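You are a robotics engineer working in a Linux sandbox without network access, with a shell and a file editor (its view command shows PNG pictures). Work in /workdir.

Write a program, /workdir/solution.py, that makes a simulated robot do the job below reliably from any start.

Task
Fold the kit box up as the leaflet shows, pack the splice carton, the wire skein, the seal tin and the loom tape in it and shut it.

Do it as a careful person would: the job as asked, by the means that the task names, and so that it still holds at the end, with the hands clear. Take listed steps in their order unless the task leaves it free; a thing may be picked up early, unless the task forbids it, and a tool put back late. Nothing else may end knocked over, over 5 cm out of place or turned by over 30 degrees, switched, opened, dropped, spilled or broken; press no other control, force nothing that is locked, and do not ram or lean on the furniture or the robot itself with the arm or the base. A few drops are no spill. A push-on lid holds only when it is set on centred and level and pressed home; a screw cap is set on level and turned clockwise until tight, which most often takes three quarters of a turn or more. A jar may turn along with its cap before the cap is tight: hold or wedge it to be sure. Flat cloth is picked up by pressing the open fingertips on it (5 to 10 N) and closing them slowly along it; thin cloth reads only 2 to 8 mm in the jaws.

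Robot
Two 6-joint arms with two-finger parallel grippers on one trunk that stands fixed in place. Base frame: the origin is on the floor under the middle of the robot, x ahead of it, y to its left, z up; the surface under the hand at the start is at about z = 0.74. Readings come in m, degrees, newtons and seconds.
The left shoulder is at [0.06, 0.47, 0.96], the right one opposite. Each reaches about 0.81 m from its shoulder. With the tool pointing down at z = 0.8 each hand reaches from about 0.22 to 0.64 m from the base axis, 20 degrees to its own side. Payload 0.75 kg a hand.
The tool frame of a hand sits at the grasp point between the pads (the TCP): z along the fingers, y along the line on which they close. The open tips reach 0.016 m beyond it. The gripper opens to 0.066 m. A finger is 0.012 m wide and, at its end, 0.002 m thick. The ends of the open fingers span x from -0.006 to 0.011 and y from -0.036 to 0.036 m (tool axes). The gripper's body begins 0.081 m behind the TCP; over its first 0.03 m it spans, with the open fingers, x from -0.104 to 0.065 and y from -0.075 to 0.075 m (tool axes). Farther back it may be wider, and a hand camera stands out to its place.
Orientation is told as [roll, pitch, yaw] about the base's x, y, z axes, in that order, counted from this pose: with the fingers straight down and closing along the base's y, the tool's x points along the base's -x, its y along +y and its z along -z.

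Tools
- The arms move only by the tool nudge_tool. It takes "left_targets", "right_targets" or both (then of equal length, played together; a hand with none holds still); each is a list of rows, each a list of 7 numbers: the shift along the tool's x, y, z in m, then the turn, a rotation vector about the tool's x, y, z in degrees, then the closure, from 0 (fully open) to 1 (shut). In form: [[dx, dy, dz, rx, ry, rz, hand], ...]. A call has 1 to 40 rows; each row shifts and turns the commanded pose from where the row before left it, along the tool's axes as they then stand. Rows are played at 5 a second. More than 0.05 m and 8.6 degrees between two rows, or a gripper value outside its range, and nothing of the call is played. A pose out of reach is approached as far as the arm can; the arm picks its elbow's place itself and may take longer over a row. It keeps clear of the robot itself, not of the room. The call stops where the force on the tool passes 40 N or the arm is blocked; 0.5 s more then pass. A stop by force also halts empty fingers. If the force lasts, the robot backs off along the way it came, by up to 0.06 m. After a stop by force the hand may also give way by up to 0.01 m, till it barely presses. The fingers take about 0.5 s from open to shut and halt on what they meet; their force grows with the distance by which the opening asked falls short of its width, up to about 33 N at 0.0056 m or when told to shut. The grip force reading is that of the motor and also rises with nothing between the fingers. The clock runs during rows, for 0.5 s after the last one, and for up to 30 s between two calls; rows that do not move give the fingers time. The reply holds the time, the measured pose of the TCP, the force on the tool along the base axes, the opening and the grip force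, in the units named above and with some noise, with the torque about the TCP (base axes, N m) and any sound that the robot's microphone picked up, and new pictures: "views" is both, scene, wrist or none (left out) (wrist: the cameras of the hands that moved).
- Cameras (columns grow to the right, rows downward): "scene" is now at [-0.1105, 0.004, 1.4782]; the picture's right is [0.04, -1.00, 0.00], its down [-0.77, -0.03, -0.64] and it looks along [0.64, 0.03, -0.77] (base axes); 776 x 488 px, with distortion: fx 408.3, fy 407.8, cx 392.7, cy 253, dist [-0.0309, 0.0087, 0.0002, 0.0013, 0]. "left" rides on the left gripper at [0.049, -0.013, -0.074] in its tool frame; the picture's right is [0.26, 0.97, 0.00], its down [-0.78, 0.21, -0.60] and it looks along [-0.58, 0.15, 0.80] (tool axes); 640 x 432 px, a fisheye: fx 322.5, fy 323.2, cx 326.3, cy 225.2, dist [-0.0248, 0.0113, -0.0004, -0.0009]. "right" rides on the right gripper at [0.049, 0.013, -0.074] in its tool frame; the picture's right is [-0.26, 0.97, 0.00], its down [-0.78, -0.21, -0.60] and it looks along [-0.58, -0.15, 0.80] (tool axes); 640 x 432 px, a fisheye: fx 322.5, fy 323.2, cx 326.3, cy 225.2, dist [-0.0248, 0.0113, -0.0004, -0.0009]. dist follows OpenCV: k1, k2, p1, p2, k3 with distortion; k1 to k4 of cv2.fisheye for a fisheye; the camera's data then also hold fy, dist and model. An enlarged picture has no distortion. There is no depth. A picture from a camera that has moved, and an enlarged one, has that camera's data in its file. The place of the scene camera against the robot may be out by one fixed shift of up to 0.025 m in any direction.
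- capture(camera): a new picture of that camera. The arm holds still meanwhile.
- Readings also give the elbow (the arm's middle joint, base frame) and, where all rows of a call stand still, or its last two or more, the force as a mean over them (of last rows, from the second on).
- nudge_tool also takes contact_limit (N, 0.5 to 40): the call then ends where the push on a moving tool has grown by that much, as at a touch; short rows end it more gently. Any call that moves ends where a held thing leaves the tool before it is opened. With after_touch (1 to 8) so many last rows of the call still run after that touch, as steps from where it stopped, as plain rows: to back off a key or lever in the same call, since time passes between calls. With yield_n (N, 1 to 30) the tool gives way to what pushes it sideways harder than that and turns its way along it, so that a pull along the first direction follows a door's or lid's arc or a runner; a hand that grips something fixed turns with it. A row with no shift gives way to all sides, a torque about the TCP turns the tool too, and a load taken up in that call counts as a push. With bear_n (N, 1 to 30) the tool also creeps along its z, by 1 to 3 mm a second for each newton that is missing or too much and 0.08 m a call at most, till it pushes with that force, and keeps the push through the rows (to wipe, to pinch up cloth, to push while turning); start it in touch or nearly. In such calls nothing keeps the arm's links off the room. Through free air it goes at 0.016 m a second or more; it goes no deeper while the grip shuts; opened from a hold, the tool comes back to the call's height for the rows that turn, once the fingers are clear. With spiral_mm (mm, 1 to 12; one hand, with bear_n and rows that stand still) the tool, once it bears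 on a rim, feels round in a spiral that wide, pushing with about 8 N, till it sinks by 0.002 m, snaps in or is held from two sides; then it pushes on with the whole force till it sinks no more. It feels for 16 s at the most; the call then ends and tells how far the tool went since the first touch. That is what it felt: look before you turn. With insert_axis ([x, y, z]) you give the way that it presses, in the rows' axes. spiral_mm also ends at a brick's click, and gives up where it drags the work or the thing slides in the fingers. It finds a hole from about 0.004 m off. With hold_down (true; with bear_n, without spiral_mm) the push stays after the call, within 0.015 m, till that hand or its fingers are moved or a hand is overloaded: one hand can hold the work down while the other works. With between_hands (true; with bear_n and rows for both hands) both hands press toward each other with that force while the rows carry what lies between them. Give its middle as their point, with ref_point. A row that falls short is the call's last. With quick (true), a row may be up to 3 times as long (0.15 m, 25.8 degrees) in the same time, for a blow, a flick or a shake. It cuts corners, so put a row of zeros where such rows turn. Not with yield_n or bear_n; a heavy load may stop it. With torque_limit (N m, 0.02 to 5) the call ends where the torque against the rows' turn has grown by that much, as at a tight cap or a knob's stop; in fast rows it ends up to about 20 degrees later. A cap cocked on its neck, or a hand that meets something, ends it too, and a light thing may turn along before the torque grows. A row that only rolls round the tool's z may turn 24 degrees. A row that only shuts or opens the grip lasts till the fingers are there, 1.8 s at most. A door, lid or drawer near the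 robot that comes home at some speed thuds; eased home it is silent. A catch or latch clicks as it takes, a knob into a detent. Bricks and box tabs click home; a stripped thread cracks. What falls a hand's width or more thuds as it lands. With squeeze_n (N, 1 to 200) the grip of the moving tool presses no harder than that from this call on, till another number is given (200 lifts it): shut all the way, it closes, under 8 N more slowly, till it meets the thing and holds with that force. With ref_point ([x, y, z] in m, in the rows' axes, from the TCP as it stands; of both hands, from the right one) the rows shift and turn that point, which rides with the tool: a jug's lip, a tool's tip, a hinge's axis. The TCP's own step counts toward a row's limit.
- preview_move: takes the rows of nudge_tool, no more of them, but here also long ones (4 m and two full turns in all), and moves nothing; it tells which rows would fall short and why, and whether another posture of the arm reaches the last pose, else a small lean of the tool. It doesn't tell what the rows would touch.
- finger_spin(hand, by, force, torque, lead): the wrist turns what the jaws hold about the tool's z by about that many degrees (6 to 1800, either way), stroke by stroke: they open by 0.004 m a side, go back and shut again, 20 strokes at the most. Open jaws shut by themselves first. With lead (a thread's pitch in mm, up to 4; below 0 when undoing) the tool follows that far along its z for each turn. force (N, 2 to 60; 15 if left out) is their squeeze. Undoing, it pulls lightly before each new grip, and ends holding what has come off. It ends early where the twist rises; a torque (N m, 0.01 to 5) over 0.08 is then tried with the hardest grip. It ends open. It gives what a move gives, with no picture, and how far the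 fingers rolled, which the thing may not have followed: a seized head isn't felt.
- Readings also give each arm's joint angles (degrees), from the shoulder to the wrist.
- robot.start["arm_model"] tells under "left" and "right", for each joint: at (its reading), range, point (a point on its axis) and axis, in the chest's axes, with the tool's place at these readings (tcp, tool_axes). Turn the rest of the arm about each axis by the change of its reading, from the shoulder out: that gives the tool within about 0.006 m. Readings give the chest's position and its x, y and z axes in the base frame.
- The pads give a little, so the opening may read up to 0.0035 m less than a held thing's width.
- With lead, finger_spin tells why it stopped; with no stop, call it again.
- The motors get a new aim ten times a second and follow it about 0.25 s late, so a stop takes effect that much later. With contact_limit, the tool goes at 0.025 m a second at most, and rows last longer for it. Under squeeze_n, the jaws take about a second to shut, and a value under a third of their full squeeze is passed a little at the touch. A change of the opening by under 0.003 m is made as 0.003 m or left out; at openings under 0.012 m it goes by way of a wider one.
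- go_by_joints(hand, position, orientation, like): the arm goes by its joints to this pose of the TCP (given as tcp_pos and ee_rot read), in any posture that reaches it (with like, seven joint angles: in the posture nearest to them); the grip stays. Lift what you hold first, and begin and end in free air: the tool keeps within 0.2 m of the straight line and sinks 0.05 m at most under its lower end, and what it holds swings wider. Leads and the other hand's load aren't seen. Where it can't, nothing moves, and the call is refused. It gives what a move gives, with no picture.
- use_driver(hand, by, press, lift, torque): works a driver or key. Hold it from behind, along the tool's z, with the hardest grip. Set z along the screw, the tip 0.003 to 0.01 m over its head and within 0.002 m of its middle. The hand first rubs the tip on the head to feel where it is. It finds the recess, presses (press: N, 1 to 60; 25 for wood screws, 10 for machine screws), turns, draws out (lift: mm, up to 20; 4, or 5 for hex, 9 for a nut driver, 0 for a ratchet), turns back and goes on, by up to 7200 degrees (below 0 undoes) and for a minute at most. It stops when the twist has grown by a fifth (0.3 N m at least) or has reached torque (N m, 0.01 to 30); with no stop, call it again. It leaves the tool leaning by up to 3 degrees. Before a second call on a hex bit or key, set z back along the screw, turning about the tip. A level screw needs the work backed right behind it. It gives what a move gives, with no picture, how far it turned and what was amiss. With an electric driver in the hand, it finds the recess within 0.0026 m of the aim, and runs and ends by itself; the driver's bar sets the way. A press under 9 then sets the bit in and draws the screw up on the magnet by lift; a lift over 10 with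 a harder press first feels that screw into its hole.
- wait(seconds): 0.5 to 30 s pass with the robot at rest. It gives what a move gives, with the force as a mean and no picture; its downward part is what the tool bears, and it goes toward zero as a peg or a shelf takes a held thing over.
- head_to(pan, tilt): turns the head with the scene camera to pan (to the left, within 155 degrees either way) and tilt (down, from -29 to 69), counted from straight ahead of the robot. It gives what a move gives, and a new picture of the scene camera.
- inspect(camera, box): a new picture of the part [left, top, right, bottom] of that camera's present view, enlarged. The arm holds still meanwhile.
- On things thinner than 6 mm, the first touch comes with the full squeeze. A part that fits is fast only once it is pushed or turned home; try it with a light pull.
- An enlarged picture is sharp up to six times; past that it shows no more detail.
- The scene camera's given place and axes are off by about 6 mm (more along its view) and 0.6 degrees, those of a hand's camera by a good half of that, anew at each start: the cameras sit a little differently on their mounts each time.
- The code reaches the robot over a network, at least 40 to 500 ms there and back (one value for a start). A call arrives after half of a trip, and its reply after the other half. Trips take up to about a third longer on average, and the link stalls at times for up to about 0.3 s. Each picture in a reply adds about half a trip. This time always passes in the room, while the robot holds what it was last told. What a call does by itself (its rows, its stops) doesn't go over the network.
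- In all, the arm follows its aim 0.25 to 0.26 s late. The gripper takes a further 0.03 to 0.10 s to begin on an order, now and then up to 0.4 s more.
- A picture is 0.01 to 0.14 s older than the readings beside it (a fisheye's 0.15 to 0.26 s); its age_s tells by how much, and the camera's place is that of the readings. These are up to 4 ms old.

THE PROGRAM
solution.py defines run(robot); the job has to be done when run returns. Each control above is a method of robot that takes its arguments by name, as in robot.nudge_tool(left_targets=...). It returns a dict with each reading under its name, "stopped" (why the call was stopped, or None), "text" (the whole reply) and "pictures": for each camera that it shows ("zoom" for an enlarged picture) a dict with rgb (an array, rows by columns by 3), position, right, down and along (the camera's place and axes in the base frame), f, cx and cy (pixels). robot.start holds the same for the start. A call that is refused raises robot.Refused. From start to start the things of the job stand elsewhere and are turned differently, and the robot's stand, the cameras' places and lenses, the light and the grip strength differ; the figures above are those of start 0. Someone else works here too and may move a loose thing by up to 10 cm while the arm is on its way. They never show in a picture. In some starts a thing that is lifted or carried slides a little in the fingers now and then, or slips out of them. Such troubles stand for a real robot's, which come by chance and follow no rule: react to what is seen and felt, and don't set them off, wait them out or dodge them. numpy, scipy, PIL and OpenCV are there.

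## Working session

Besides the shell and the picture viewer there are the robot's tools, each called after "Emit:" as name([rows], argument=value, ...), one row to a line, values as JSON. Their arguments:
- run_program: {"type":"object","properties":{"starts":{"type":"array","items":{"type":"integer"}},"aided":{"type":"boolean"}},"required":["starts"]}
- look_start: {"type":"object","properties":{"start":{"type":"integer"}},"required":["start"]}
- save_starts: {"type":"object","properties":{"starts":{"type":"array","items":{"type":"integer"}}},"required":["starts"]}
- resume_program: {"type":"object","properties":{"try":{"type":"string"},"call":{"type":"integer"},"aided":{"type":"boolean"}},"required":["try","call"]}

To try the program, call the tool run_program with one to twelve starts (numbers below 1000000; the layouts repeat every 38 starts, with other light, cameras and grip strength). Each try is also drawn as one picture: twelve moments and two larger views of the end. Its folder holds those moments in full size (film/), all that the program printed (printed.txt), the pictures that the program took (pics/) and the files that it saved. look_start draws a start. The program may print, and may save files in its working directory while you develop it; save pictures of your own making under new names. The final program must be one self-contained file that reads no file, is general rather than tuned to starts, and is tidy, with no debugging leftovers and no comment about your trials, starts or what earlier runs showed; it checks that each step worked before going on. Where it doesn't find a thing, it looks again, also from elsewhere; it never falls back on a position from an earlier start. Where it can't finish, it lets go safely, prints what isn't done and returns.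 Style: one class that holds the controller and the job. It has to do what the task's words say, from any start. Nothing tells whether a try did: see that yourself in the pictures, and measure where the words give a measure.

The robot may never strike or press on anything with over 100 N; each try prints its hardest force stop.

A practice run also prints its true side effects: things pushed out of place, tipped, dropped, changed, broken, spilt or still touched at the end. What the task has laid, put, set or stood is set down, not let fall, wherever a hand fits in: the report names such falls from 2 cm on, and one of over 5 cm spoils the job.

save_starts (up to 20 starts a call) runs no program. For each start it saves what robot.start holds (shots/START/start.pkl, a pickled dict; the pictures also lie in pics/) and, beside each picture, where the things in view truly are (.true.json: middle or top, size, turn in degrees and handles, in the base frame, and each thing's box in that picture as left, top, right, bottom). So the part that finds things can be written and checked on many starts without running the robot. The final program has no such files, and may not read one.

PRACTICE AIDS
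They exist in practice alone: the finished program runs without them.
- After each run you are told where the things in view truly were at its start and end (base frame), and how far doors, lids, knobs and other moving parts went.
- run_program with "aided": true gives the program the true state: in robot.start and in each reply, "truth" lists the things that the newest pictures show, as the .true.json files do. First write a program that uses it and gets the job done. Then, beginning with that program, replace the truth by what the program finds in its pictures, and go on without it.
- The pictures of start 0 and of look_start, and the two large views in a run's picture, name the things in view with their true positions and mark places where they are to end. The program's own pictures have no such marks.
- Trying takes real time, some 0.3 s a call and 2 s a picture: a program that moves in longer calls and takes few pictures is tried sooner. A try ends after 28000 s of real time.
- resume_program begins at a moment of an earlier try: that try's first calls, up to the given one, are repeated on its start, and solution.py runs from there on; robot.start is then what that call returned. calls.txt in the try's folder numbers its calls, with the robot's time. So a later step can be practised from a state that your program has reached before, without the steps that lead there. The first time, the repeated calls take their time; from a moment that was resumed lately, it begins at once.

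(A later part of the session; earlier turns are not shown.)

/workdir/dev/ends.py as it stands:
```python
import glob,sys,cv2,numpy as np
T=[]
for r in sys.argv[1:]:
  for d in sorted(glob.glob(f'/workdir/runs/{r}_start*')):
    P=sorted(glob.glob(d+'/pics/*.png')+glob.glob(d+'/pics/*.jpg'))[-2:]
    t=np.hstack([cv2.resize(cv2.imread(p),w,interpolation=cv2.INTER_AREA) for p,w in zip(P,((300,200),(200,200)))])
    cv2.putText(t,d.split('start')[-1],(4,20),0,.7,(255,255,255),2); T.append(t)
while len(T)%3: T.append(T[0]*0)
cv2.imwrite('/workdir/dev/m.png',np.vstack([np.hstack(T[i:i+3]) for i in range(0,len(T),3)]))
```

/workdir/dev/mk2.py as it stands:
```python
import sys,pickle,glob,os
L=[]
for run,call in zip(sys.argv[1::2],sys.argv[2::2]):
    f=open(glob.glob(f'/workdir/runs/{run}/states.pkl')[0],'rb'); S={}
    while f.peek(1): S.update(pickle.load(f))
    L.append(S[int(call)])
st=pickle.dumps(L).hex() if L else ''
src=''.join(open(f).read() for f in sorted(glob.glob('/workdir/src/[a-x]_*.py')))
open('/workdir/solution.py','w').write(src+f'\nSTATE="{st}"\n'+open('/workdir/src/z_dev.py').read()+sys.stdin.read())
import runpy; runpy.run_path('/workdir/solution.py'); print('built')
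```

View /workdir/dev/m.png

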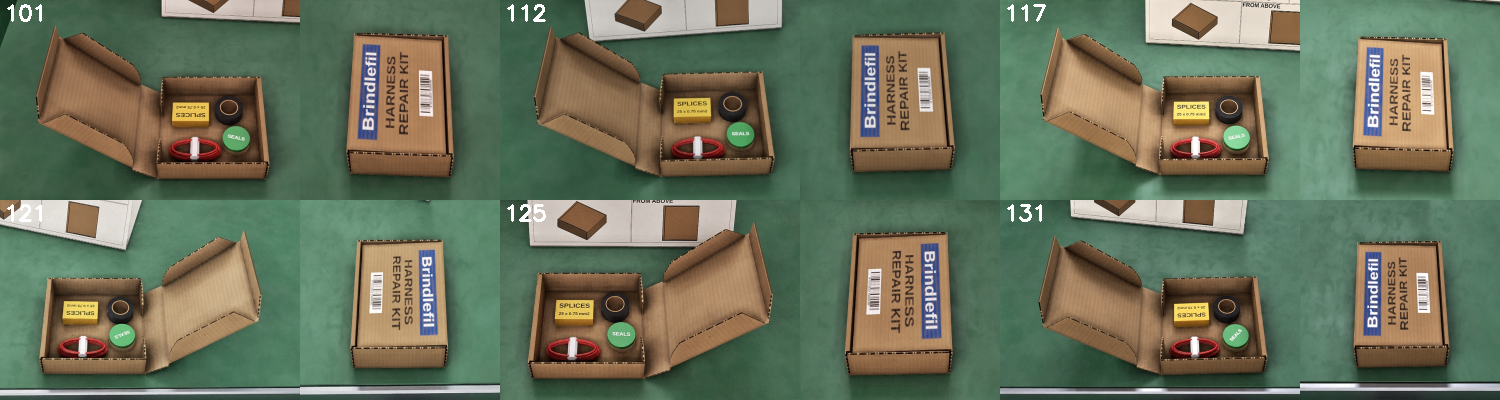

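Emit:
run_program(starts=[196,200,210,223,304,419,517,730])

```text
start 196: the program ran to its end; ended at 914 s after 459 calls; force stops 1, the hardest at 40 N; side effects: none; picture: runs/115_start196/film.png
truly, at the start (base frame, m): kit box middle [0.506, 0.009, 0.741], turned -12.0 degrees; splice carton middle [0.518, -0.403, 0.75], turned -83.0 degrees; kit box inside top [0.507, 0.011, 0.743], turned -12.0 degrees; wire skein middle [0.414, 0.434, 0.749], turned 155.0 degrees; seal tin middle [0.506, -0.29, 0.749], turned 58.0 degrees; loom tape middle [0.426, -0.368, 0.749], turned -85.0 degrees; kit box left side middle [0.394, 0.034, 0.741], turned to 0.0 degrees (shut 90.0, open 0.0); kit box left back ear middle [0.42, 0.152, 0.741], turned to 0.0 degrees (shut 90.0, open 0.0); kit box left front ear middle [0.367, -0.085, 0.741], turned to -0.0 degrees (shut 90.0, open 0.0); kit box back wall middle [0.532, 0.127, 0.741], turned to -0.0 degrees (shut 90.0, open 0.0); kit box left lid wing middle [0.455, 0.266, 0.741], turned to 0.0 degrees (shut 90.0, open 0.0); kit box front wall middle [0.481, -0.109, 0.741], turned to -0.0 degrees (shut 90.0, open 0.0); kit box wall top middle [0.475, -0.135, 0.741], turned to -0.0 degrees (shut 90.0, open 0.0); kit box lid middle [0.557, 0.24, 0.741], turned to 0.0 degrees (shut 90.0, open 0.0); kit box inner wall middle [0.469, -0.162, 0.741], turned to 0.0 degrees (shut 90.0, open 0.0); kit box right side middle [0.619, -0.016, 0.741], turned to 0.0 degrees (shut 90.0, open 0.0)
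truly, at the end (base frame, m): kit box middle [0.426, -0.029, 0.741], turned 0.0 degrees; kit box inside top [0.426, -0.027, 0.743], turned 0.0 degrees; wire skein middle [0.382, 0.0, 0.752], turned 90.0 degrees; kit box wall top middle [0.426, -0.122, 0.79], turned to 88.9 degrees (shut 90.0, open 0.0); kit box front wall middle [0.426, -0.126, 0.766], turned to 89.4 degrees (shut 90.0, open 0.0); kit box inner wall middle [0.426, -0.119, 0.766], turned to 90.3 degrees (shut 90.0, open 0.0); kit box left front ear middle [0.363, -0.122, 0.766], turned to 89.6 degrees (shut 90.0, open 0.0); kit box lid flap middle [0.426, -0.114, 0.763], turned to 85.2 degrees (shut 90.0, open 0.0); kit box back wall middle [0.426, 0.069, 0.766], turned to 87.6 degrees (shut 90.0, open 0.0); kit box left back ear middle [0.361, 0.065, 0.766], turned to 89.6 degrees (shut 90.0, open 0.0); kit box lid middle [0.426, -0.022, 0.786], turned to 94.5 degrees (shut 90.0, open 0.0)
truly, parts that move: kit box left side turns from 90 (shut) to 0 (open) degrees: 0 at the start, 0 to 146.4 on the way, 89.2 at the end; kit box left back ear turns from 90 (shut) to 0 (open) degrees: 0 at the start, -27.9 to 161.7 on the way, 89.6 at the end; kit box left front ear turns from 90 (shut) to 0 (open) degrees: -0 at the start, -28.3 to 156.5 on the way, 89.6 at the end; kit box back wall turns from 90 (shut) to 0 (open) degrees: -0 at the start, -0 to 90.6 on the way, 87.6 at the end; kit box left lid wing turns from 90 (shut) to 0 (open) degrees: 0 at the start, 0 to 172 on the way, 95.8 at the end; kit box front wall turns from 90 (shut) to 0 (open) degrees: -0 at the start, -0.2 to 92.5 on the way, 89.4 at the end; kit box wall top turns from 90 (shut) to 0 (open) degrees: -0 at the start, -0.2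 to 97.2 on the way, 88.9 at the end; kit box lid turns from 90 (shut) to 0 (open) degrees: 0 at the start, -2.4 to 94.5 on the way, 94.5 at the end
Trouble in raising the far side: a move was cut short (stopped in row 3 (left hand): the force on the tool passed its limit at 40 N (the readings are from after the stop); the commanded pose is now the measured one).
The box is folded, packed and shut.

start 200: the program ran to its end; ended at 849 s after 405 calls; force stops 0; side effects: none; picture: runs/115_start200/film.png
truly, at the start (base frame, m): kit box middle [0.45, -0.134, 0.741], turned 6.0 degrees; splice carton middle [0.38, -0.423, 0.75], turned -53.0 degrees; kit box inside top [0.45, -0.133, 0.743], turned 6.0 degrees; wire skein middle [0.41, 0.373, 0.749], turned 103.0 degrees; seal tin middle [0.689, -0.351, 0.749], turned 159.0 degrees; loom tape middle [0.585, -0.479, 0.749], turned 178.0 degrees; kit box left front ear middle [0.348, -0.268, 0.741], turned to -0.0 degrees (shut 90.0, open 0.0); kit box inner wall middle [0.469, -0.308, 0.741], turned to 0.0 degrees (shut 90.0, open 0.0); kit box wall top middle [0.466, -0.282, 0.741], turned to 0.0 degrees (shut 90.0, open 0.0); kit box front wall middle [0.463, -0.254, 0.741], turned to -0.0 degrees (shut 90.0, open 0.0); kit box left side middle [0.335, -0.147, 0.741], turned to 0.0 degrees (shut 90.0, open 0.0); kit box right front ear middle [0.578, -0.244, 0.741], turned to -0.0 degrees (shut 90.0, open 0.0); kit box left back ear middle [0.322, -0.027, 0.741], turned to 0.0 degrees (shut 90.0, open 0.0); kit box left lid wing middle [0.319, 0.092, 0.741], turned to 0.0 degrees (shut 90.0, open 0.0); kit box back wall middle [0.437, -0.014, 0.741], turned to -0.0 degrees (shut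 90.0, open 0.0); kit box right side middle [0.565, -0.122, 0.741], turned to 0.0 degrees (shut 90.0, open 0.0)
truly, at the end (base frame, m): kit box middle [0.4, -0.029, 0.741], turned 0.0 degrees; kit box inside top [0.4, -0.027, 0.743], turned 0.0 degrees; wire skein middle [0.355, 0.006, 0.752], turned 89.0 degrees; kit box wall top middle [0.399, -0.122, 0.79], turned to 86.4 degrees (shut 90.0, open 0.0); kit box front wall middle [0.399, -0.126, 0.766], turned to 89.4 degrees (shut 90.0, open 0.0); kit box inner wall middle [0.399, -0.118, 0.766], turned to 92.7 degrees (shut 90.0, open 0.0); kit box lid flap middle [0.399, -0.114, 0.764], turned to 86.3 degrees (shut 90.0, open 0.0); kit box left front ear middle [0.337, -0.122, 0.766], turned to 89.6 degrees (shut 90.0, open 0.0); kit box back wall middle [0.4, 0.069, 0.766], turned to 88.1 degrees (shut 90.0, open 0.0); kit box left back ear middle [0.335, 0.064, 0.766], turned to 90.4 degrees (shut 90.0, open 0.0); kit box lid middle [0.4, -0.022, 0.787], turned to 93.6 degrees (shut 90.0, open 0.0)
truly, parts that move: kit box left front ear turns from 90 (shut) to 0 (open) degrees: -0 at the start, -13.5 to 156.2 on the way, 89.6 at the end; kit box inner wall turns from 90 (shut) to 0 (open) degrees: 0 at the start, 0 to 108.7 on the way, 92.7 at the end; kit box wall top turns from 90 (shut) to 0 (open) degrees: 0 at the start, -0.1 to 92.5 on the way, 86.4 at the end; kit box front wall turns from 90 (shut) to 0 (open) degrees: -0 at the start, -0 to 93.2 on the way, 89.4 at the end; kit box left side turns from 90 (shut) to 0 (open) degrees: 0 at the start, 0 to 139.6 on the way, 89 at the end; kit box right front ear turns from 90 (shut) to 0 (open) degrees: -0 at the start, -24.3 to 151.5 on the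 way, 89.6 at the end; kit box left back ear turns from 90 (shut) to 0 (open) degrees: 0 at the start, -11.5 to 162.6 on the way, 90.4 at the end; kit box left lid wing turns from 90 (shut) to 0 (open) degrees: 0 at the start, 0 to 172 on the way, 96.4 at the end
The box is folded, packed and shut.

start 210: the program ran to its end; ended at 844 s after 415 calls; force stops 0; side effects: none; picture: runs/115_start210/film.png
truly, at the start (base frame, m): kit box middle [0.363, 0.014, 0.741], turned 20.0 degrees; splice carton middle [0.351, -0.426, 0.75], turned -142.0 degrees; kit box inside top [0.362, 0.015, 0.743], turned 20.0 degrees; wire skein middle [0.363, 0.453, 0.749], turned 68.0 degrees; seal tin middle [0.287, -0.22, 0.749], turned -70.0 degrees; loom tape middle [0.523, -0.259, 0.749], turned 163.0 degrees; kit box back wall middle [0.321, 0.127, 0.741], turned to 0.0 degrees (shut 90.0, open 0.0); kit box left side middle [0.254, -0.026, 0.741], turned to 0.0 degrees (shut 90.0, open 0.0); kit box left back ear middle [0.213, 0.087, 0.741], turned to 0.0 degrees (shut 90.0, open 0.0); kit box right side middle [0.471, 0.053, 0.741], turned to 0.0 degrees (shut 90.0, open 0.0); kit box right back ear middle [0.43, 0.166, 0.741], turned to 0.0 degrees (shut 90.0, open 0.0); kit box front wall middle [0.404, -0.1, 0.741], turned to -0.0 degrees (shut 90.0, open 0.0); kit box lid middle [0.282, 0.236, 0.741], turned to 0.0 degrees (shut 90.0, open 0.0); kit box inner wall middle [0.422, -0.151, 0.741], turned to 0.0 degrees (shut 90.0, open 0.0); kit box wall top middle [0.413, -0.126, 0.741], turned to 0.0 degrees (shut 90.0, open 0.0); kit box left front ear middle [0.296, -0.141, 0.741], turned to -0.0 degrees (shut 90.0, open 0.0)
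truly, at the end (base frame, m): kit box middle [0.401, -0.024, 0.741], turned -1.0 degrees; kit box inside top [0.401, -0.022, 0.743], turned -1.0 degrees; wire skein middle [0.356, 0.009, 0.752], turned -91.0 degrees; kit box wall top middle [0.399, -0.118, 0.79], turned to 87.2 degrees (shut 90.0, open 0.0); kit box front wall middle [0.399, -0.121, 0.766], turned to 89.4 degrees (shut 90.0, open 0.0); kit box inner wall middle [0.399, -0.114, 0.766], turned to 91.9 degrees (shut 90.0, open 0.0); kit box lid flap middle [0.399, -0.109, 0.764], turned to 85.7 degrees (shut 90.0, open 0.0); kit box left front ear middle [0.337, -0.116, 0.766], turned to 89.6 degrees (shut 90.0, open 0.0); kit box back wall middle [0.402, 0.074, 0.766], turned to 87.7 degrees (shut 90.0, open 0.0); kit box left back ear middle [0.338, 0.07, 0.766], turned to 89.9 degrees (shut 90.0, open 0.0)
truly, parts that move: kit box back wall turns from 90 (shut) to 0 (open) degrees: 0 at the start, 0 to 90.6 on the way, 87.7 at the end; kit box left side turns from 90 (shut) to 0 (open) degrees: 0 at the start, 0 to 146.5 on the way, 89 at the end; kit box left back ear turns from 90 (shut) to 0 (open) degrees: 0 at the start, -27.9 to 163.2 on the way, 89.9 at the end; kit box right side turns from 90 (shut) to 0 (open) degrees: 0 at the start, 0 to 147 on the way, 89.5 at the end; kit box right back ear turns from 90 (shut) to 0 (open) degrees: 0 at the start, -29.1 to 152.8 on the way, 89.8 at the end; kit box front wall turns from 90 (shut) to 0 (open) degrees: -0 at the start, -0 to 92.1 on the way, 89.4 at the end; kit box lid turns from 90 (shut) to 0 (open) degrees: 0 at the start, -2.4 to 94.1 on the way, 94.1 at the end; kit box inner wall turns from 90 (shut) to 0 (open) degrees: 0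 at the start, 0 to 108.4 on the way, 91.9 at the end
The box is folded, packed and shut.

start 223: the program ran to its end; ended at 947 s after 426 calls; force stops 0; side effects: none; picture: runs/115_start223/film.png
truly, at the start (base frame, m): kit box middle [0.426, -0.055, 0.741], turned 24.0 degrees; splice carton middle [0.562, -0.381, 0.75], turned 60.0 degrees; kit box inside top [0.425, -0.053, 0.743], turned 24.0 degrees; wire skein middle [0.486, 0.369, 0.749], turned 66.0 degrees; seal tin middle [0.677, -0.26, 0.749], turned 42.0 degrees; loom tape middle [0.375, -0.308, 0.749], turned -57.0 degrees; kit box back wall middle [0.377, 0.056, 0.741], turned to -0.0 degrees (shut 90.0, open 0.0); kit box left back ear middle [0.272, 0.009, 0.741], turned to 0.0 degrees (shut 90.0, open 0.0); kit box lid middle [0.331, 0.161, 0.741], turned to 0.0 degrees (shut 90.0, open 0.0); kit box left lid wing middle [0.233, 0.122, 0.741], turned to 0.0 degrees (shut 90.0, open 0.0); kit box right back ear middle [0.483, 0.102, 0.741], turned to 0.0 degrees (shut 90.0, open 0.0); kit box left side middle [0.32, -0.101, 0.741], turned to 0.0 degrees (shut 90.0, open 0.0); kit box right lid wing middle [0.426, 0.207, 0.741], turned to 0.0 degrees (shut 90.0, open 0.0); kit box right side middle [0.532, -0.008, 0.741], turned to 0.0 degrees (shut 90.0, open 0.0); kit box left front ear middle [0.369, -0.214, 0.741], turned to -0.0 degrees (shut 90.0, open 0.0); kit box inner wall middle [0.496, -0.215, 0.741], turned to 0.0 degrees (shut 90.0, open 0.0)
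truly, at the end (base frame, m): kit box middle [0.41, -0.029, 0.741], turned -1.0 degrees; kit box inside top [0.41, -0.027, 0.743], turned -1.0 degrees; wire skein middle [0.367, 0.005, 0.752], turned 89.0 degrees; seal tin middle [0.385, -0.074, 0.752], turned 50.0 degrees; kit box wall top middle [0.409, -0.123, 0.79], turned to 89.5 degrees (shut 90.0, open 0.0); kit box front wall middle [0.409, -0.126, 0.766], turned to 89.4 degrees (shut 90.0, open 0.0); kit box inner wall middle [0.409, -0.119, 0.766], turned to 89.6 degrees (shut 90.0, open 0.0); kit box lid flap middle [0.409, -0.114, 0.763], turned to 85.2 degrees (shut 90.0, open 0.0); kit box left front ear middle [0.346, -0.122, 0.766], turned to 89.6 degrees (shut 90.0, open 0.0); kit box back wall middle [0.412, 0.069, 0.766], turned to 87.6 degrees (shut 90.0, open 0.0); kit box right back ear middle [0.476, 0.063, 0.766], turned to 89.5 degrees (shut 90.0, open 0.0); kit box left back ear middle [0.347, 0.065, 0.766], turned to 89.6 degrees (shut 90.0, open 0.0); kit box lid middle [0.41, -0.022, 0.786], turned to 94.5 degrees (shut 90.0, open 0.0)
truly, parts that move: kit box back wall turns from 90 (shut) to 0 (open) degrees: -0 at the start, -0 to 90.6 on the way, 87.6 at the end; kit box left back ear turns from 90 (shut) to 0 (open) degrees: 0 at the start, -26.2 to 162.2 on the way, 89.6 at the end; kit box lid turns from 90 (shut) to 0 (open) degrees: 0 at the start, -2.5 to 94.5 on the way, 94.5 at the end; kit box left lid wing turns from 90 (shut) to 0 (open) degrees: 0 at the start, 0 to 171.8 on the way, 97.2 at the end; kit box right back ear turns from 90 (shut) to 0 (open) degrees: 0 at the start, -28.4 to 155.2 on the way, 89.5 at the end; kit box left side turns from 90 (shut) to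 0 (open) degrees: 0 at the start, 0 to 145.6 on the way, 89.2 at the end; kit box right lid wing turns from 90 (shut) to 0 (open) degrees: 0 at the start, -0.2 to 171.7 on the way, 96.8 at the end; kit box right side turns from 90 (shut) to 0 (open) degrees: 0 at the start, 0 to 146.9 on the way, 89.5 at the end
The box is folded, packed and shut.

start 304: the program ran to its end; ended at 856 s after 406 calls; force stops 0; side effects: none; picture: runs/115_start304/film.png
truly, at the start (base frame, m): kit box middle [0.473, -0.009, 0.741], turned 15.0 degrees; splice carton middle [0.561, -0.303, 0.75], turned 34.0 degrees; kit box inside top [0.472, -0.008, 0.743], turned 15.0 degrees; wire skein middle [0.337, 0.521, 0.749], turned -33.0 degrees; seal tin middle [0.519, -0.402, 0.749], turned 112.0 degrees; loom tape middle [0.301, -0.288, 0.749], turned 76.0 degrees; kit box left back ear middle [0.33, 0.076, 0.741], turned to 0.0 degrees (shut 90.0, open 0.0); kit box left side middle [0.361, -0.04, 0.741], turned to 0.0 degrees (shut 90.0, open 0.0); kit box back wall middle [0.441, 0.107, 0.741], turned to -0.0 degrees (shut 90.0, open 0.0); kit box left lid wing middle [0.307, 0.193, 0.741], turned to 0.0 degrees (shut 90.0, open 0.0); kit box left front ear middle [0.394, -0.158, 0.741], turned to -0.0 degrees (shut 90.0, open 0.0); kit box lid middle [0.41, 0.218, 0.741], turned to 0.0 degrees (shut 90.0, open 0.0); kit box wall top middle [0.512, -0.152, 0.741], turned to -0.0 degrees (shut 90.0, open 0.0); kit box inner wall middle [0.519, -0.178, 0.741], turned to 0.0 degrees (shut 90.0, open 0.0); kit box front wall middle [0.505, -0.126, 0.741], turned to -0.0 degrees (shut 90.0, open 0.0); kit box right back ear middle [0.552, 0.137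, 0.741], turned to 0.0 degrees (shut 90.0, open 0.0)
truly, at the end (base frame, m): kit box middle [0.41, -0.024, 0.741], turned 0.0 degrees; kit box inside top [0.41, -0.023, 0.743], turned 0.0 degrees; wire skein middle [0.367, 0.01, 0.752], turned -91.0 degrees; kit box wall top middle [0.41, -0.118, 0.79], turned to 88.6 degrees (shut 90.0, open 0.0); kit box front wall middle [0.41, -0.121, 0.766], turned to 89.4 degrees (shut 90.0, open 0.0); kit box inner wall middle [0.41, -0.114, 0.766], turned to 90.6 degrees (shut 90.0, open 0.0); kit box lid flap middle [0.41, -0.11, 0.763], turned to 85.8 degrees (shut 90.0, open 0.0); kit box left front ear middle [0.347, -0.117, 0.766], turned to 89.6 degrees (shut 90.0, open 0.0); kit box back wall middle [0.411, 0.073, 0.766], turned to 88.0 degrees (shut 90.0, open 0.0); kit box left back ear middle [0.346, 0.069, 0.766], turned to 90.2 degrees (shut 90.0, open 0.0)
truly, parts that move: kit box left back ear turns from 90 (shut) to 0 (open) degrees: 0 at the start, -21.4 to 162.3 on the way, 90.2 at the end; kit box left side turns from 90 (shut) to 0 (open) degrees: 0 at the start, 0 to 143.8 on the way, 89.1 at the end; kit box back wall turns from 90 (shut) to 0 (open) degrees: -0 at the start, -0.1 to 90.6 on the way, 88 at the end; kit box left lid wing turns from 90 (shut) to 0 (open) degrees: 0 at the start, 0 to 171.8 on the way, 96.2 at the end; kit box left front ear turns from 90 (shut) to 0 (open) degrees: -0 at the start, -22.5 to 155.1 on the way, 89.6 at the end; kit box lid turns from 90 (shut) to 0 (open) degrees: 0 at the start, -2.6 to 94.1 on the way, 94.1 at the end; kit box wall top turns from 90 (shut) to 0 (open) degrees: -0 at the start, -0.1 to 96.7 on the way, 88.6 at the end; kit box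 inner wall turns from 90 (shut) to 0 (open) degrees: 0 at the start, 0 to 108 on the way, 90.6 at the end
The box is folded, packed and shut.

start 419: the program ran to its end; ended at 848 s after 393 calls; force stops 0; side effects: none; picture: runs/115_start419/film.png
truly, at the start (base frame, m): kit box middle [0.429, -0.119, 0.741], turned 4.0 degrees; splice carton middle [0.469, -0.45, 0.75], turned -25.0 degrees; kit box inside top [0.429, -0.118, 0.743], turned 4.0 degrees; wire skein middle [0.56, 0.275, 0.749], turned 166.0 degrees; seal tin middle [0.318, -0.421, 0.749], turned 121.0 degrees; loom tape middle [0.406, -0.36, 0.749], turned -151.0 degrees; kit box left back ear middle [0.306, -0.007, 0.741], turned to 0.0 degrees (shut 90.0, open 0.0); kit box back wall middle [0.421, 0.001, 0.741], turned to -0.0 degrees (shut 90.0, open 0.0); kit box left lid wing middle [0.308, 0.113, 0.741], turned to 0.0 degrees (shut 90.0, open 0.0); kit box lid middle [0.414, 0.116, 0.741], turned to 0.0 degrees (shut 90.0, open 0.0); kit box left side middle [0.314, -0.127, 0.741], turned to 0.0 degrees (shut 90.0, open 0.0); kit box right back ear middle [0.537, 0.008, 0.741], turned to 0.0 degrees (shut 90.0, open 0.0); kit box right lid wing middle [0.519, 0.127, 0.741], turned to 0.0 degrees (shut 90.0, open 0.0); kit box right side middle [0.545, -0.112, 0.741], turned to 0.0 degrees (shut 90.0, open 0.0); kit box lid flap middle [0.406, 0.227, 0.741], turned to 0.0 degrees (shut 90.0, open 0.0); kit box left front ear middle [0.322, -0.249, 0.741], turned to -0.0 degrees (shut 90.0, open 0.0)
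truly, at the end (base frame, m): kit box middle [0.402, -0.031, 0.741], turned -1.0 degrees; kit box inside top [0.402, -0.03, 0.743], turned -1.0 degrees; wire skein middle [0.36, 0.002, 0.752], turned 89.0 degrees; kit box wall top middle [0.401, -0.125, 0.79], turned to 85.8 degrees (shut 90.0, open 0.0); kit box front wall middle [0.401, -0.128, 0.766], turned to 89.4 degrees (shut 90.0, open 0.0); kit box inner wall middle [0.401, -0.121, 0.766], turned to 93.3 degrees (shut 90.0, open 0.0); kit box lid flap middle [0.401, -0.117, 0.764], turned to 86.6 degrees (shut 90.0, open 0.0); kit box left front ear middle [0.339, -0.124, 0.766], turned to 89.6 degrees (shut 90.0, open 0.0); kit box back wall middle [0.403, 0.066, 0.766], turned to 88.4 degrees (shut 90.0, open 0.0); kit box left back ear middle [0.339, 0.062, 0.766], turned to 90.6 degrees (shut 90.0, open 0.0); kit box lid middle [0.402, -0.025, 0.787], turned to 93.3 degrees (shut 90.0, open 0.0)
truly, parts that move: kit box left back ear turns from 90 (shut) to 0 (open) degrees: 0 at the start, -11.2 to 161.7 on the way, 90.6 at the end; kit box back wall turns from 90 (shut) to 0 (open) degrees: -0 at the start, -0 to 90.6 on the way, 88.4 at the end; kit box left lid wing turns from 90 (shut) to 0 (open) degrees: 0 at the start, 0 to 170.8 on the way, 95.7 at the end; kit box lid turns from 90 (shut) to 0 (open) degrees: 0 at the start, -2.7 to 93.3 on the way, 93.3 at the end; kit box left side turns from 90 (shut) to 0 (open) degrees: 0 at the start, 0 to 139.5 on the way, 89.1 at the end; kit box right back ear turns from 90 (shut) to 0 (open) degrees: 0 at the start, -22.6 to 154.5 on the way, 90.7 at the end; kit box right lid wing turns from 90 (shut) to 0 (open) degrees: 0 at the start, -1.2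 to 172 on the way, 96.7 at the end; kit box right side turns from 90 (shut) to 0 (open) degrees: 0 at the start, 0 to 144.2 on the way, 89.4 at the end
The box is folded, packed and shut.

start 517: the program ran to its end; ended at 906 s after 384 calls; force stops 0; side effects: none; picture: runs/115_start517/film.png
truly, at the start (base frame, m): kit box middle [0.432, -0.058, 0.741], turned -2.0 degrees; splice carton middle [0.453, -0.357, 0.75], turned 33.0 degrees; kit box inside top [0.432, -0.056, 0.743], turned -2.0 degrees; wire skein middle [0.482, 0.477, 0.749], turned 26.0 degrees; seal tin middle [0.549, -0.429, 0.749], turned 114.0 degrees; loom tape middle [0.636, -0.447, 0.749], turned 162.0 degrees; kit box left back ear middle [0.32, 0.066, 0.741], turned to 0.0 degrees (shut 90.0, open 0.0); kit box left side middle [0.316, -0.055, 0.741], turned to 0.0 degrees (shut 90.0, open 0.0); kit box back wall middle [0.435, 0.063, 0.741], turned to -0.0 degrees (shut 90.0, open 0.0); kit box left lid wing middle [0.332, 0.185, 0.741], turned to 0.0 degrees (shut 90.0, open 0.0); kit box lid middle [0.438, 0.179, 0.741], turned to 0.0 degrees (shut 90.0, open 0.0); kit box left front ear middle [0.313, -0.177, 0.741], turned to -0.0 degrees (shut 90.0, open 0.0); kit box right back ear middle [0.55, 0.059, 0.741], turned to 0.0 degrees (shut 90.0, open 0.0); kit box inner wall middle [0.427, -0.233, 0.741], turned to 0.0 degrees (shut 90.0, open 0.0); kit box right side middle [0.547, -0.061, 0.741], turned to 0.0 degrees (shut 90.0, open 0.0); kit box front wall middle [0.429, -0.178, 0.741], turned to -0.0 degrees (shut 90.0, open 0.0)
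truly, at the end (base frame, m): kit box middle [0.406, -0.03, 0.741], turned -1.0 degrees; kit box inside top [0.406, -0.029, 0.743], turned -1.0 degrees; wire skein middle [0.363, 0.008, 0.752], turned -91.0 degrees; kit box wall top middle [0.403, -0.124, 0.79], turned to 88.7 degrees (shut 90.0, open 0.0); kit box front wall middle [0.403, -0.127, 0.766], turned to 89.4 degrees (shut 90.0, open 0.0); kit box inner wall middle [0.404, -0.12, 0.766], turned to 90.4 degrees (shut 90.0, open 0.0); kit box lid flap middle [0.404, -0.116, 0.764], turned to 86.6 degrees (shut 90.0, open 0.0); kit box left front ear middle [0.341, -0.122, 0.766], turned to 89.6 degrees (shut 90.0, open 0.0); kit box back wall middle [0.408, 0.067, 0.766], turned to 88.5 degrees (shut 90.0, open 0.0); kit box left back ear middle [0.343, 0.064, 0.766], turned to 90.8 degrees (shut 90.0, open 0.0); kit box lid middle [0.406, -0.024, 0.787], turned to 93.3 degrees (shut 90.0, open 0.0)
truly, parts that move: kit box left back ear turns from 90 (shut) to 0 (open) degrees: 0 at the start, -27.3 to 162.4 on the way, 90.8 at the end; kit box left side turns from 90 (shut) to 0 (open) degrees: 0 at the start, 0 to 146 on the way, 89.1 at the end; kit box back wall turns from 90 (shut) to 0 (open) degrees: -0 at the start, -0 to 90.6 on the way, 88.5 at the end; kit box left lid wing turns from 90 (shut) to 0 (open) degrees: 0 at the start, -0.5 to 172 on the way, 97.5 at the end; kit box lid turns from 90 (shut) to 0 (open) degrees: 0 at the start, -2.7 to 93.3 on the way, 93.3 at the end; kit box left front ear turns from 90 (shut) to 0 (open) degrees: -0 at the start, -27.8 to 154.1 on the way, 89.6 at the end; kit box right back ear turns from 90 (shut) to 0 (open) degrees: 0 at the start, -26.8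 to 150.9 on the way, 90.8 at the end; kit box inner wall turns from 90 (shut) to 0 (open) degrees: 0 at the start, 0 to 108 on the way, 90.4 at the end
The box is folded, packed and shut.

start 730: the program ran to its end; ended at 947 s after 421 calls; force stops 0; side effects: none; picture: runs/115_start730/film.png
truly, at the start (base frame, m): kit box middle [0.501, -0.039, 0.741], turned 1.0 degrees; splice carton middle [0.649, -0.238, 0.75], turned 176.0 degrees; kit box inside top [0.501, -0.037, 0.743], turned 1.0 degrees; wire skein middle [0.597, 0.382, 0.749], turned -158.0 degrees; seal tin middle [0.538, -0.469, 0.749], turned 56.0 degrees; loom tape middle [0.491, -0.348, 0.749], turned -8.0 degrees; kit box inner wall middle [0.504, -0.214, 0.741], turned to 0.0 degrees (shut 90.0, open 0.0); kit box left back ear middle [0.384, 0.08, 0.741], turned to 0.0 degrees (shut 90.0, open 0.0); kit box wall top middle [0.504, -0.187, 0.741], turned to -0.0 degrees (shut 90.0, open 0.0); kit box left lid wing middle [0.391, 0.199, 0.741], turned to 0.0 degrees (shut 90.0, open 0.0); kit box front wall middle [0.503, -0.159, 0.741], turned to -0.0 degrees (shut 90.0, open 0.0); kit box left front ear middle [0.388, -0.163, 0.741], turned to -0.0 degrees (shut 90.0, open 0.0); kit box left side middle [0.385, -0.041, 0.741], turned to 0.0 degrees (shut 90.0, open 0.0); kit box back wall middle [0.499, 0.082, 0.741], turned to -0.0 degrees (shut 90.0, open 0.0); kit box lid middle [0.497, 0.198, 0.741], turned to 0.0 degrees (shut 90.0, open 0.0); kit box right front ear middle [0.619, -0.159, 0.741], turned to -0.0 degrees (shut 90.0, open 0.0)
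truly, at the end (base frame, m): kit box middle [0.418, -0.024, 0.741], turned 0.0 degrees; kit box inside top [0.418, -0.022, 0.743], turned 0.0 degrees; wire skein middle [0.38, 0.012, 0.752], turned -91.0 degrees; seal tin middle [0.394, -0.07, 0.752], turned 139.0 degrees; loom tape middle [0.461, -0.059, 0.752], turned 53.0 degrees; kit box wall top middle [0.417, -0.117, 0.79], turned to 88.0 degrees (shut 90.0, open 0.0); kit box front wall middle [0.417, -0.121, 0.766], turned to 89.4 degrees (shut 90.0, open 0.0); kit box inner wall middle [0.418, -0.114, 0.766], turned to 91.1 degrees (shut 90.0, open 0.0); kit box left front ear middle [0.355, -0.117, 0.766], turned to 89.6 degrees (shut 90.0, open 0.0); kit box lid flap middle [0.418, -0.11, 0.764], turned to 86.6 degrees (shut 90.0, open 0.0); kit box back wall middle [0.418, 0.073, 0.766], turned to 88.5 degrees (shut 90.0, open 0.0); kit box left back ear middle [0.354, 0.069, 0.766], turned to 90.5 degrees (shut 90.0, open 0.0)
truly, parts that move: kit box inner wall turns from 90 (shut) to 0 (open) degrees: 0 at the start, 0 to 110.8 on the way, 91.1 at the end; kit box left back ear turns from 90 (shut) to 0 (open) degrees: 0 at the start, -27.9 to 161.1 on the way, 90.5 at the end; kit box wall top turns from 90 (shut) to 0 (open) degrees: -0 at the start, -0 to 97.1 on the way, 88 at the end; kit box left lid wing turns from 90 (shut) to 0 (open) degrees: 0 at the start, -0.2 to 169.7 on the way, 95.5 at the end; kit box front wall turns from 90 (shut) to 0 (open) degrees: -0 at the start, -0 to 92.1 on the way, 89.4 at the end; kit box left front ear turns from 90 (shut) to 0 (open) degrees: -0 at the start, -28.7 to 157.2 on the way, 89.6 at the end; kit box left side turns from 90 (shut) to 0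 (open) degrees: 0 at the start, 0 to 146.7 on the way, 89.3 at the end; kit box back wall turns from 90 (shut) to 0 (open) degrees: -0 at the start, -0 to 90.6 on the way, 88.5 at the end
Trouble in turning the back ears in: the far back ear is caught.
The box is folded, packed and shut.
```

```bash
cd /workdir; python3 dev/ends.py 115; ls runs/115_start196; grep -n -i "stop" runs/115_start196/calls.txt | cut -c1-250 | head; sed -n 60,64p runs/115_start196/calls.txt | cut -c1-250
```

```text
calls.txt
film
film.png
pics
printed.txt
solution.py
60 119.7 s inspect
61 123.0 s nudge_tool
62 124.3 s nudge_tool
63 125.7 s nudge_tool
64 126.5 s nudge_tool
```

View /workdir/dev/m.png

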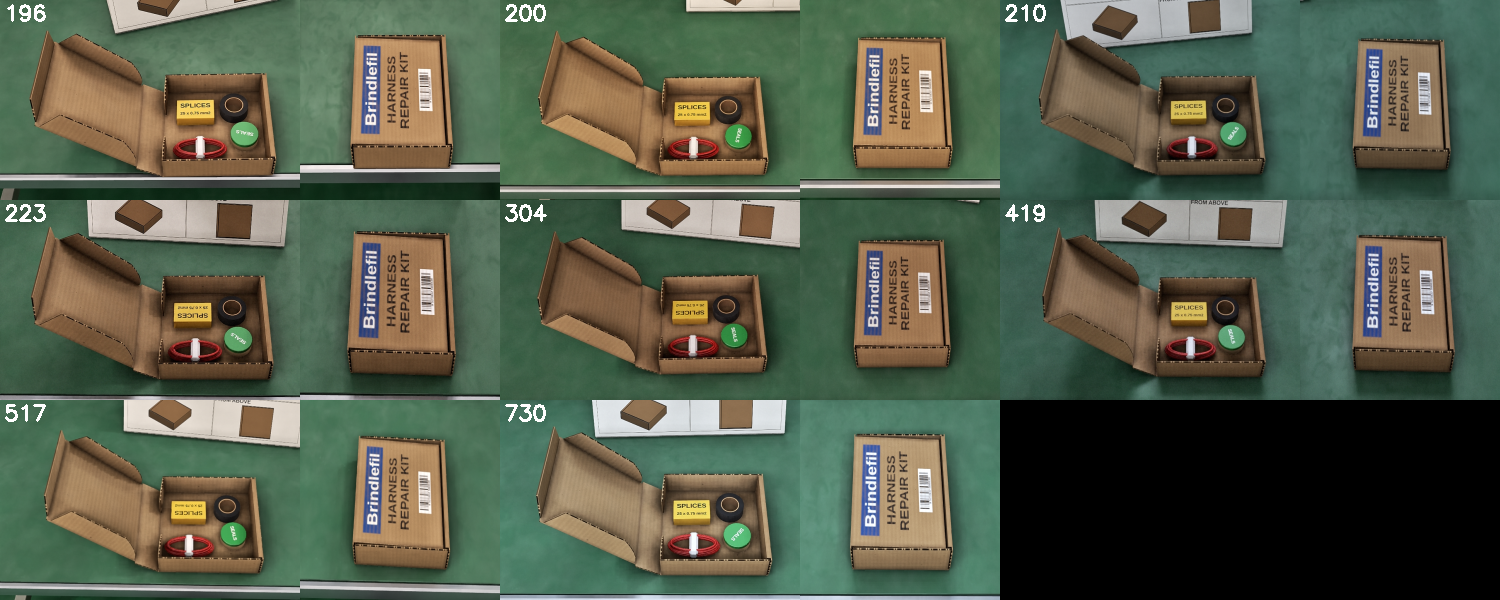

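```bash
cd /workdir; cmp solution.py dev/final_v1.py && cmp dev/final_v1.py runs/115_start196/solution.py && echo same; echo 'def run(robot): Dev(robot).go(0,4,patience=4)' | python3 dev/mk2.py
```

```text
same
built
```

Emit:
run_program(starts=[196,730], aided=true)

```text
start 196: the program ran to its end; ended at 393 s after 192 calls; force stops 0; side effects: none; picture: runs/116_start196/film.png
truly, at the start (base frame, m): kit box middle [0.506, 0.009, 0.741], turned -12.0 degrees; splice carton middle [0.518, -0.403, 0.75], turned -83.0 degrees; kit box inside top [0.507, 0.011, 0.743], turned -12.0 degrees; wire skein middle [0.414, 0.434, 0.749], turned 155.0 degrees; seal tin middle [0.506, -0.29, 0.749], turned 58.0 degrees; loom tape middle [0.426, -0.368, 0.749], turned -85.0 degrees; kit box left side middle [0.394, 0.034, 0.741], turned to 0.0 degrees (shut 90.0, open 0.0); kit box left back ear middle [0.42, 0.152, 0.741], turned to 0.0 degrees (shut 90.0, open 0.0); kit box left front ear middle [0.367, -0.085, 0.741], turned to -0.0 degrees (shut 90.0, open 0.0); kit box back wall middle [0.532, 0.127, 0.741], turned to -0.0 degrees (shut 90.0, open 0.0); kit box left lid wing middle [0.455, 0.266, 0.741], turned to 0.0 degrees (shut 90.0, open 0.0); kit box front wall middle [0.481, -0.109, 0.741], turned to -0.0 degrees (shut 90.0, open 0.0); kit box wall top middle [0.475, -0.135, 0.741], turned to -0.0 degrees (shut 90.0, open 0.0); kit box lid middle [0.557, 0.24, 0.741], turned to 0.0 degrees (shut 90.0, open 0.0); kit box inner wall middle [0.469, -0.162, 0.741], turned to 0.0 degrees (shut 90.0, open 0.0); kit box right side middle [0.619, -0.016, 0.741], turned to 0.0 degrees (shut 90.0, open 0.0)
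truly, at the end (base frame, m): kit box middle [0.431, -0.053, 0.742], turned -1.0 degrees; splice carton middle [0.518, -0.403, 0.75], turned -83.0 degrees; kit box inside top [0.431, -0.051, 0.743], turned -1.0 degrees; wire skein middle [0.661, 0.437, 0.749], turned 168.0 degrees; seal tin middle [0.612, -0.402, 0.749], turned 45.0 degrees; loom tape middle [0.422, -0.4, 0.749], turned -90.0 degrees; kit box front wall middle [0.43, -0.174, 0.742], turned to 0.0 degrees (shut 90.0, open 0.0); kit box left side middle [0.336, -0.051, 0.765], turned to 80.3 degrees (shut 90.0, open 0.0); kit box wall top middle [0.429, -0.201, 0.742], turned to -0.0 degrees (shut 90.0, open 0.0); kit box left front ear middle [0.332, -0.174, 0.765], turned to -4.4 degrees (shut 90.0, open 0.0); kit box right side middle [0.529, -0.054, 0.765], turned to 76.3 degrees (shut 90.0, open 0.0); kit box right front ear middle [0.529, -0.176, 0.764], turned to -4.0 degrees (shut 90.0, open 0.0); kit box inner wall middle [0.429, -0.228, 0.742], turned to 0.0 degrees (shut 90.0, open 0.0); kit box left back ear middle [0.364, 0.04, 0.77], turned to 92.1 degrees (shut 90.0, open 0.0); kit box right back ear middle [0.504, 0.041, 0.771], turned to 86.2 degrees (shut 90.0, open 0.0); kit box back wall middle [0.433, 0.068, 0.741], turned to -0.0 degrees (shut 90.0, open 0.0)
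truly, parts that move: kit box left side turns from 90 (shut) to 0 (open) degrees: 0 at the start, 0 to 146.5 on the way, 80.3 at the end; kit box left back ear turns from 90 (shut) to 0 (open) degrees: 0 at the start, -27.9 to 162.9 on the way, 92.1 at the end; kit box left front ear turns from 90 (shut) to 0 (open) degrees: -0 at the start, -27.9 to 50 on the way, -4.4 at the end; kit box back wall turns from 90 (shut) to 0 (open) degrees: -0 at the start, -0 to -0 on the way, -0 at the end; kit box left lid wing turns from 90 (shut) to 0 (open) degrees: 0 at the start, 0 to 0.1 on the way, 0.1 at the end; kit box front wall turns from 90 (shut) to 0 (open) degrees: -0 at the start, -0 to -0 on the way, 0 at the end; kit box wall top turns from 90 (shut) to 0 (open) degrees: -0 at the start, -0.1 to -0 on the way, -0 at the end; kit box lid turns from 90 (shut) to 0 (open) degrees: 0 at the start, 0 to 0 on the way, -0 at the end
The box is folded, packed and shut.

start 730: the program ran to its end; ended at 374 s after 159 calls; force stops 0; side effects: none; picture: runs/116_start730/film.png
truly, at the start (base frame, m): kit box middle [0.501, -0.039, 0.741], turned 1.0 degrees; splice carton middle [0.649, -0.238, 0.75], turned 176.0 degrees; kit box inside top [0.501, -0.037, 0.743], turned 1.0 degrees; wire skein middle [0.597, 0.382, 0.749], turned -158.0 degrees; seal tin middle [0.538, -0.469, 0.749], turned 56.0 degrees; loom tape middle [0.491, -0.348, 0.749], turned -8.0 degrees; kit box inner wall middle [0.504, -0.214, 0.741], turned to 0.0 degrees (shut 90.0, open 0.0); kit box left back ear middle [0.384, 0.08, 0.741], turned to 0.0 degrees (shut 90.0, open 0.0); kit box wall top middle [0.504, -0.187, 0.741], turned to -0.0 degrees (shut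 90.0, open 0.0); kit box left lid wing middle [0.391, 0.199, 0.741], turned to 0.0 degrees (shut 90.0, open 0.0); kit box front wall middle [0.503, -0.159, 0.741], turned to -0.0 degrees (shut 90.0, open 0.0); kit box left front ear middle [0.388, -0.163, 0.741], turned to -0.0 degrees (shut 90.0, open 0.0); kit box left side middle [0.385, -0.041, 0.741], turned to 0.0 degrees (shut 90.0, open 0.0); kit box back wall middle [0.499, 0.082, 0.741], turned to -0.0 degrees (shut 90.0, open 0.0); kit box lid middle [0.497, 0.198, 0.741], turned to 0.0 degrees (shut 90.0, open 0.0); kit box right front ear middle [0.619, -0.159, 0.741], turned to -0.0 degrees (shut 90.0, open 0.0)
truly, at the end (base frame, m): kit box middle [0.416, -0.05, 0.742], turned -1.0 degrees; splice carton middle [0.623, -0.406, 0.75], turned 151.0 degrees; kit box inside top [0.416, -0.048, 0.743], turned -1.0 degrees; wire skein middle [0.649, 0.428, 0.749], turned -89.0 degrees; seal tin middle [0.538, -0.469, 0.749], turned 56.0 degrees; loom tape middle [0.486, -0.402, 0.749], turned -14.0 degrees; kit box front wall middle [0.415, -0.171, 0.742], turned to 0.0 degrees (shut 90.0, open 0.0); kit box left side middle [0.319, -0.049, 0.765], turned to 76.4 degrees (shut 90.0, open 0.0); kit box wall top middle [0.415, -0.198, 0.742], turned to -0.0 degrees (shut 90.0, open 0.0); kit box right side middle [0.514, -0.051, 0.765], turned to 74.9 degrees (shut 90.0, open 0.0); kit box left front ear middle [0.317, -0.172, 0.764], turned to -3.2 degrees (shut 90.0, open 0.0); kit box right front ear middle [0.515, -0.173, 0.764], turned to -4.0 degrees (shut 90.0, open 0.0); kit box inner wall middle [0.415, -0.225, 0.742], turned to 0.0 degrees (shut 90.0, open 0.0); kit box left back ear middle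 [0.346, 0.043, 0.771], turned to 91.3 degrees (shut 90.0, open 0.0); kit box right back ear middle [0.489, 0.045, 0.772], turned to 85.5 degrees (shut 90.0, open 0.0); kit box back wall middle [0.417, 0.071, 0.742], turned to 0.0 degrees (shut 90.0, open 0.0)
truly, parts that move: kit box inner wall turns from 90 (shut) to 0 (open) degrees: 0 at the start, 0 to 0 on the way, 0 at the end; kit box left back ear turns from 90 (shut) to 0 (open) degrees: 0 at the start, -14.4 to 160.2 on the way, 91.3 at the end; kit box wall top turns from 90 (shut) to 0 (open) degrees: -0 at the start, -0 to -0 on the way, -0 at the end; kit box left lid wing turns from 90 (shut) to 0 (open) degrees: 0 at the start, 0 to 0 on the way, 0 at the end; kit box front wall turns from 90 (shut) to 0 (open) degrees: -0 at the start, -0 to 0.1 on the way, 0 at the end; kit box left front ear turns from 90 (shut) to 0 (open) degrees: -0 at the start, -16.7 to 50.1 on the way, -3.2 at the end; kit box left side turns from 90 (shut) to 0 (open) degrees: 0 at the start, 0 to 141.4 on the way, 76.4 at the end; kit box back wall turns from 90 (shut) to 0 (open) degrees: -0 at the start, -0 to 0.1 on the way, 0 at the end
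The box is folded, packed and shut.
```

```bash
cd /workdir && cp dev/final_v1.py solution.py; python3 dev/sum.py 116 | cut -c1-250; grep -A16 -m1 "STEP raising the far" runs/116_start196/trace.txt | cut -c1-170; echo; grep -B3 -A9 -m1 "DO push_ear far back" runs/116_start730/trace.txt | cut -c1-170
```

```text
== 116_start196
  again: {'scoop_ear far front ear': 2} slides 3 maxwrong 0.007
  reach:  heard:  unseen: 0
  packed: rton [  98 -400] tape [   0 -385] tin [  62 -292] kein [-182  394] | last X=432(+0) Y=-50(+2) YA=-1(+0) fbE=86(-0) nbE=94(+2) fS=79(+3) nS=80(-1)
== 116_start730
  again: {} slides 1 maxwrong 0.006
  reach:  heard:  unseen: 0
  packed: rton [ 141 -202] tape [ -19 -308] tin [  25 -429] kein [104 417] | last X=411(-5) Y=-52(-1) YA=0(+1) fbE=85(-0) nbE=93(+2) fS=78(+3) nS=76(-1)
44 STEP raising the far side t=89
45 LOOK 0.004 X=507(+0) Y=12(+2) YA=-12(+0) fS=-2 ffE=0(+0)
46   approac r 1,-161,105 e1,4,0 F-3,-3,0 g0.0 | 
46 trim right [ 0.4  0.7 -1.3 -0.5  0.6  0.4]
47   approac r 0,-163,17 e0,2,2 F0,1,2 g0.0 | 
48   hold r -1,-165,2 e-1,0,-1 F2,2,16 g0.0 | 
49   approac l 33,208,105 e3,-2,0 F-4,2,0 g0.0 | 
49 trim left [-0.2  1.1 -2.   0.2  1.2 -0.3]
50   approac l 30,207,15 e0,-3,1 F1,0,2 g0.0 | 
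51   hold l 30,208,4 e0,-2,1 F3,-2,14 g0.0 | 
52   centre_ r -2,-163,2 e-2,2,-1 F4,3,4 g0.0 l 39,222,3 e9,12,1 F6,-1,6 g0.0 | X=429 Y=-46 YA=-1
53   withdra l 29,212,81 e-1,2,-2 F0,0,-2 g0.0 | 
54   withdra r -1,-167,82 e-1,-2,0 F1,0,-2 g0.0 | 
55   park l -11,475,239 e-3,2,-1 F2,0,-1 g0.0 r -10,-365,238 e-4,0,-3 F0,0,-2 g0.0 | 
56 LOOK 0.004 X=429(+1) Y=-44(+3) YA=-1(+0) fS=-2 ffE=0(+0)
57   approac l -18,27,101 e-3,2,-4 F-3,3,1 g0.0 | 
57 trim left [-0.4 -0.3  1.3  0.8 -1.1 -0.2]

138   approac r 0,-48,15 e0,2,0 F0,1,1 g0.0 | 
139   hold r -1,-49,4 e-1,1,1 F4,4,13 g0.0 | 
140 LOOK 0.003 X=411(-6) Y=-50(-0) YA=0(+1) fbE=-11(+0) nbE=0(+2) fS=88(+2) nS=83(-1)
140 DO push_ear far back ear
141   approac l 121,130,106 e-1,0,-3 F-4,2,0 g0.0 | 
141 trim left [-0.2  0.1  0.4  0.4 -0.4 -0.5]
142   approac l 123,131,30 e1,2,0 F1,0,1 g0.0 | 
143   push_ea l 84,137,31 e1,-2,0 F4,-2,-1 g0.0 | fbE=23 fS=91
144   push_ea l 75,61,35 e7,7,3 F-4,3,1 g0.0 | fbE=150 fS=75
146   push_ea l 60,126,32 e2,1,1 F2,-2,-2 g0.0 | fbE=86
147   withdra l 60,129,111 e2,4,-1 F1,0,-1 g0.0 | 
148   park l 1,466,244 e0,3,-1 F2,0,0 g0.0 | 
149 LOOK 0.003 X=411(-5) Y=-51(-1) YA=0(+1) fbE=85(-0) nbE=-0(+1) fS=78(+4) nS=82(-1)
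```

```bash
cd /workdir && sed -n 43,90p runs/115_start196/calls.txt | awk '{printf "%s:%s:%s ", $1,$2,substr($4,1,4)}'; echo; sed -n '/STEP raising the far/,/STEP raising the near/p' runs/116_start196/trace.txt | grep -E "hold|!!" | cut -c1-150; python3 - <<'E'
import glob,re,numpy as np,collections
D=collections.defaultdict(list)
for r in (100,103,104,105,106,111,116):
  for f in glob.glob(f'/workdir/runs/{r}_start*/trace.txt'):
    for l in open(f):
        for h,F in re.findall(r' ([lr]) \S+ e\S+ F(\S+)',l): D[l.split()[1]+' '+h].append(np.linalg.norm([int(v) for v in F.split(',')]))
print({k:(int(np.median(v)),int(max(v))) for k,v in D.items() if max(v)>22})
E
```

```text
43:86.8:nudg 44:88.8:nudg 45:88.9:insp 46:92.1:nudg 47:93.7:nudg 48:95.1:nudg 49:97.8:nudg 50:99.4:nudg 51:101.8:nudg 52:106.0:nudg 53:107.8:nudg 54:109.6:nudg 55:112.1:nudg 56:112.2:insp 57:116.3:nudg 58:118.0:nudg 59:119.6:nudg 60:119.7:insp 61:123.0:nudg 62:124.3:nudg 63:125.7:nudg 64:126.5:nudg 65:127.3:nudg 66:129.7:nudg 67:134.1:nudg 68:135.9:nudg 69:137.3:nudg 70:139.7:nudg 71:139.8:insp 72:143.7:nudg 73:144.8:nudg 74:148.0:nudg 75:152.8:nudg 76:155.2:nudg 77:156.6:nudg 78:159.0:nudg 79:159.1:insp 80:164.2:nudg 81:165.8:nudg 82:167.4:nudg 83:169.6:nudg 84:171.8:nudg 85:173.0:nudg 86:174.2:nudg 87:175.4:nudg 88:177.0:wait 89:178.4:nudg 90:180.2:nudg 
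48   hold r -1,-165,2 e-1,0,-1 F2,2,16 g0.0 | 
51   hold l 30,208,4 e0,-2,1 F3,-2,14 g0.0 | 
59   hold l -15,23,6 e0,-2,3 F2,-4,18 g0.0 | 
{'hold r': (17, 23), 'hold l': (18, 25), 'centre_ r': (9, 24), 'touch_d r': (10, 32), 'roll_fr r': (6, 38), 'seat_ta r': (4, 25), 'press_w r': (30, 38), 'bear l': (18, 33), 'touch_d l': (10, 32), 'press_w l': (31, 33), 'bear r': (14, 24)}
```

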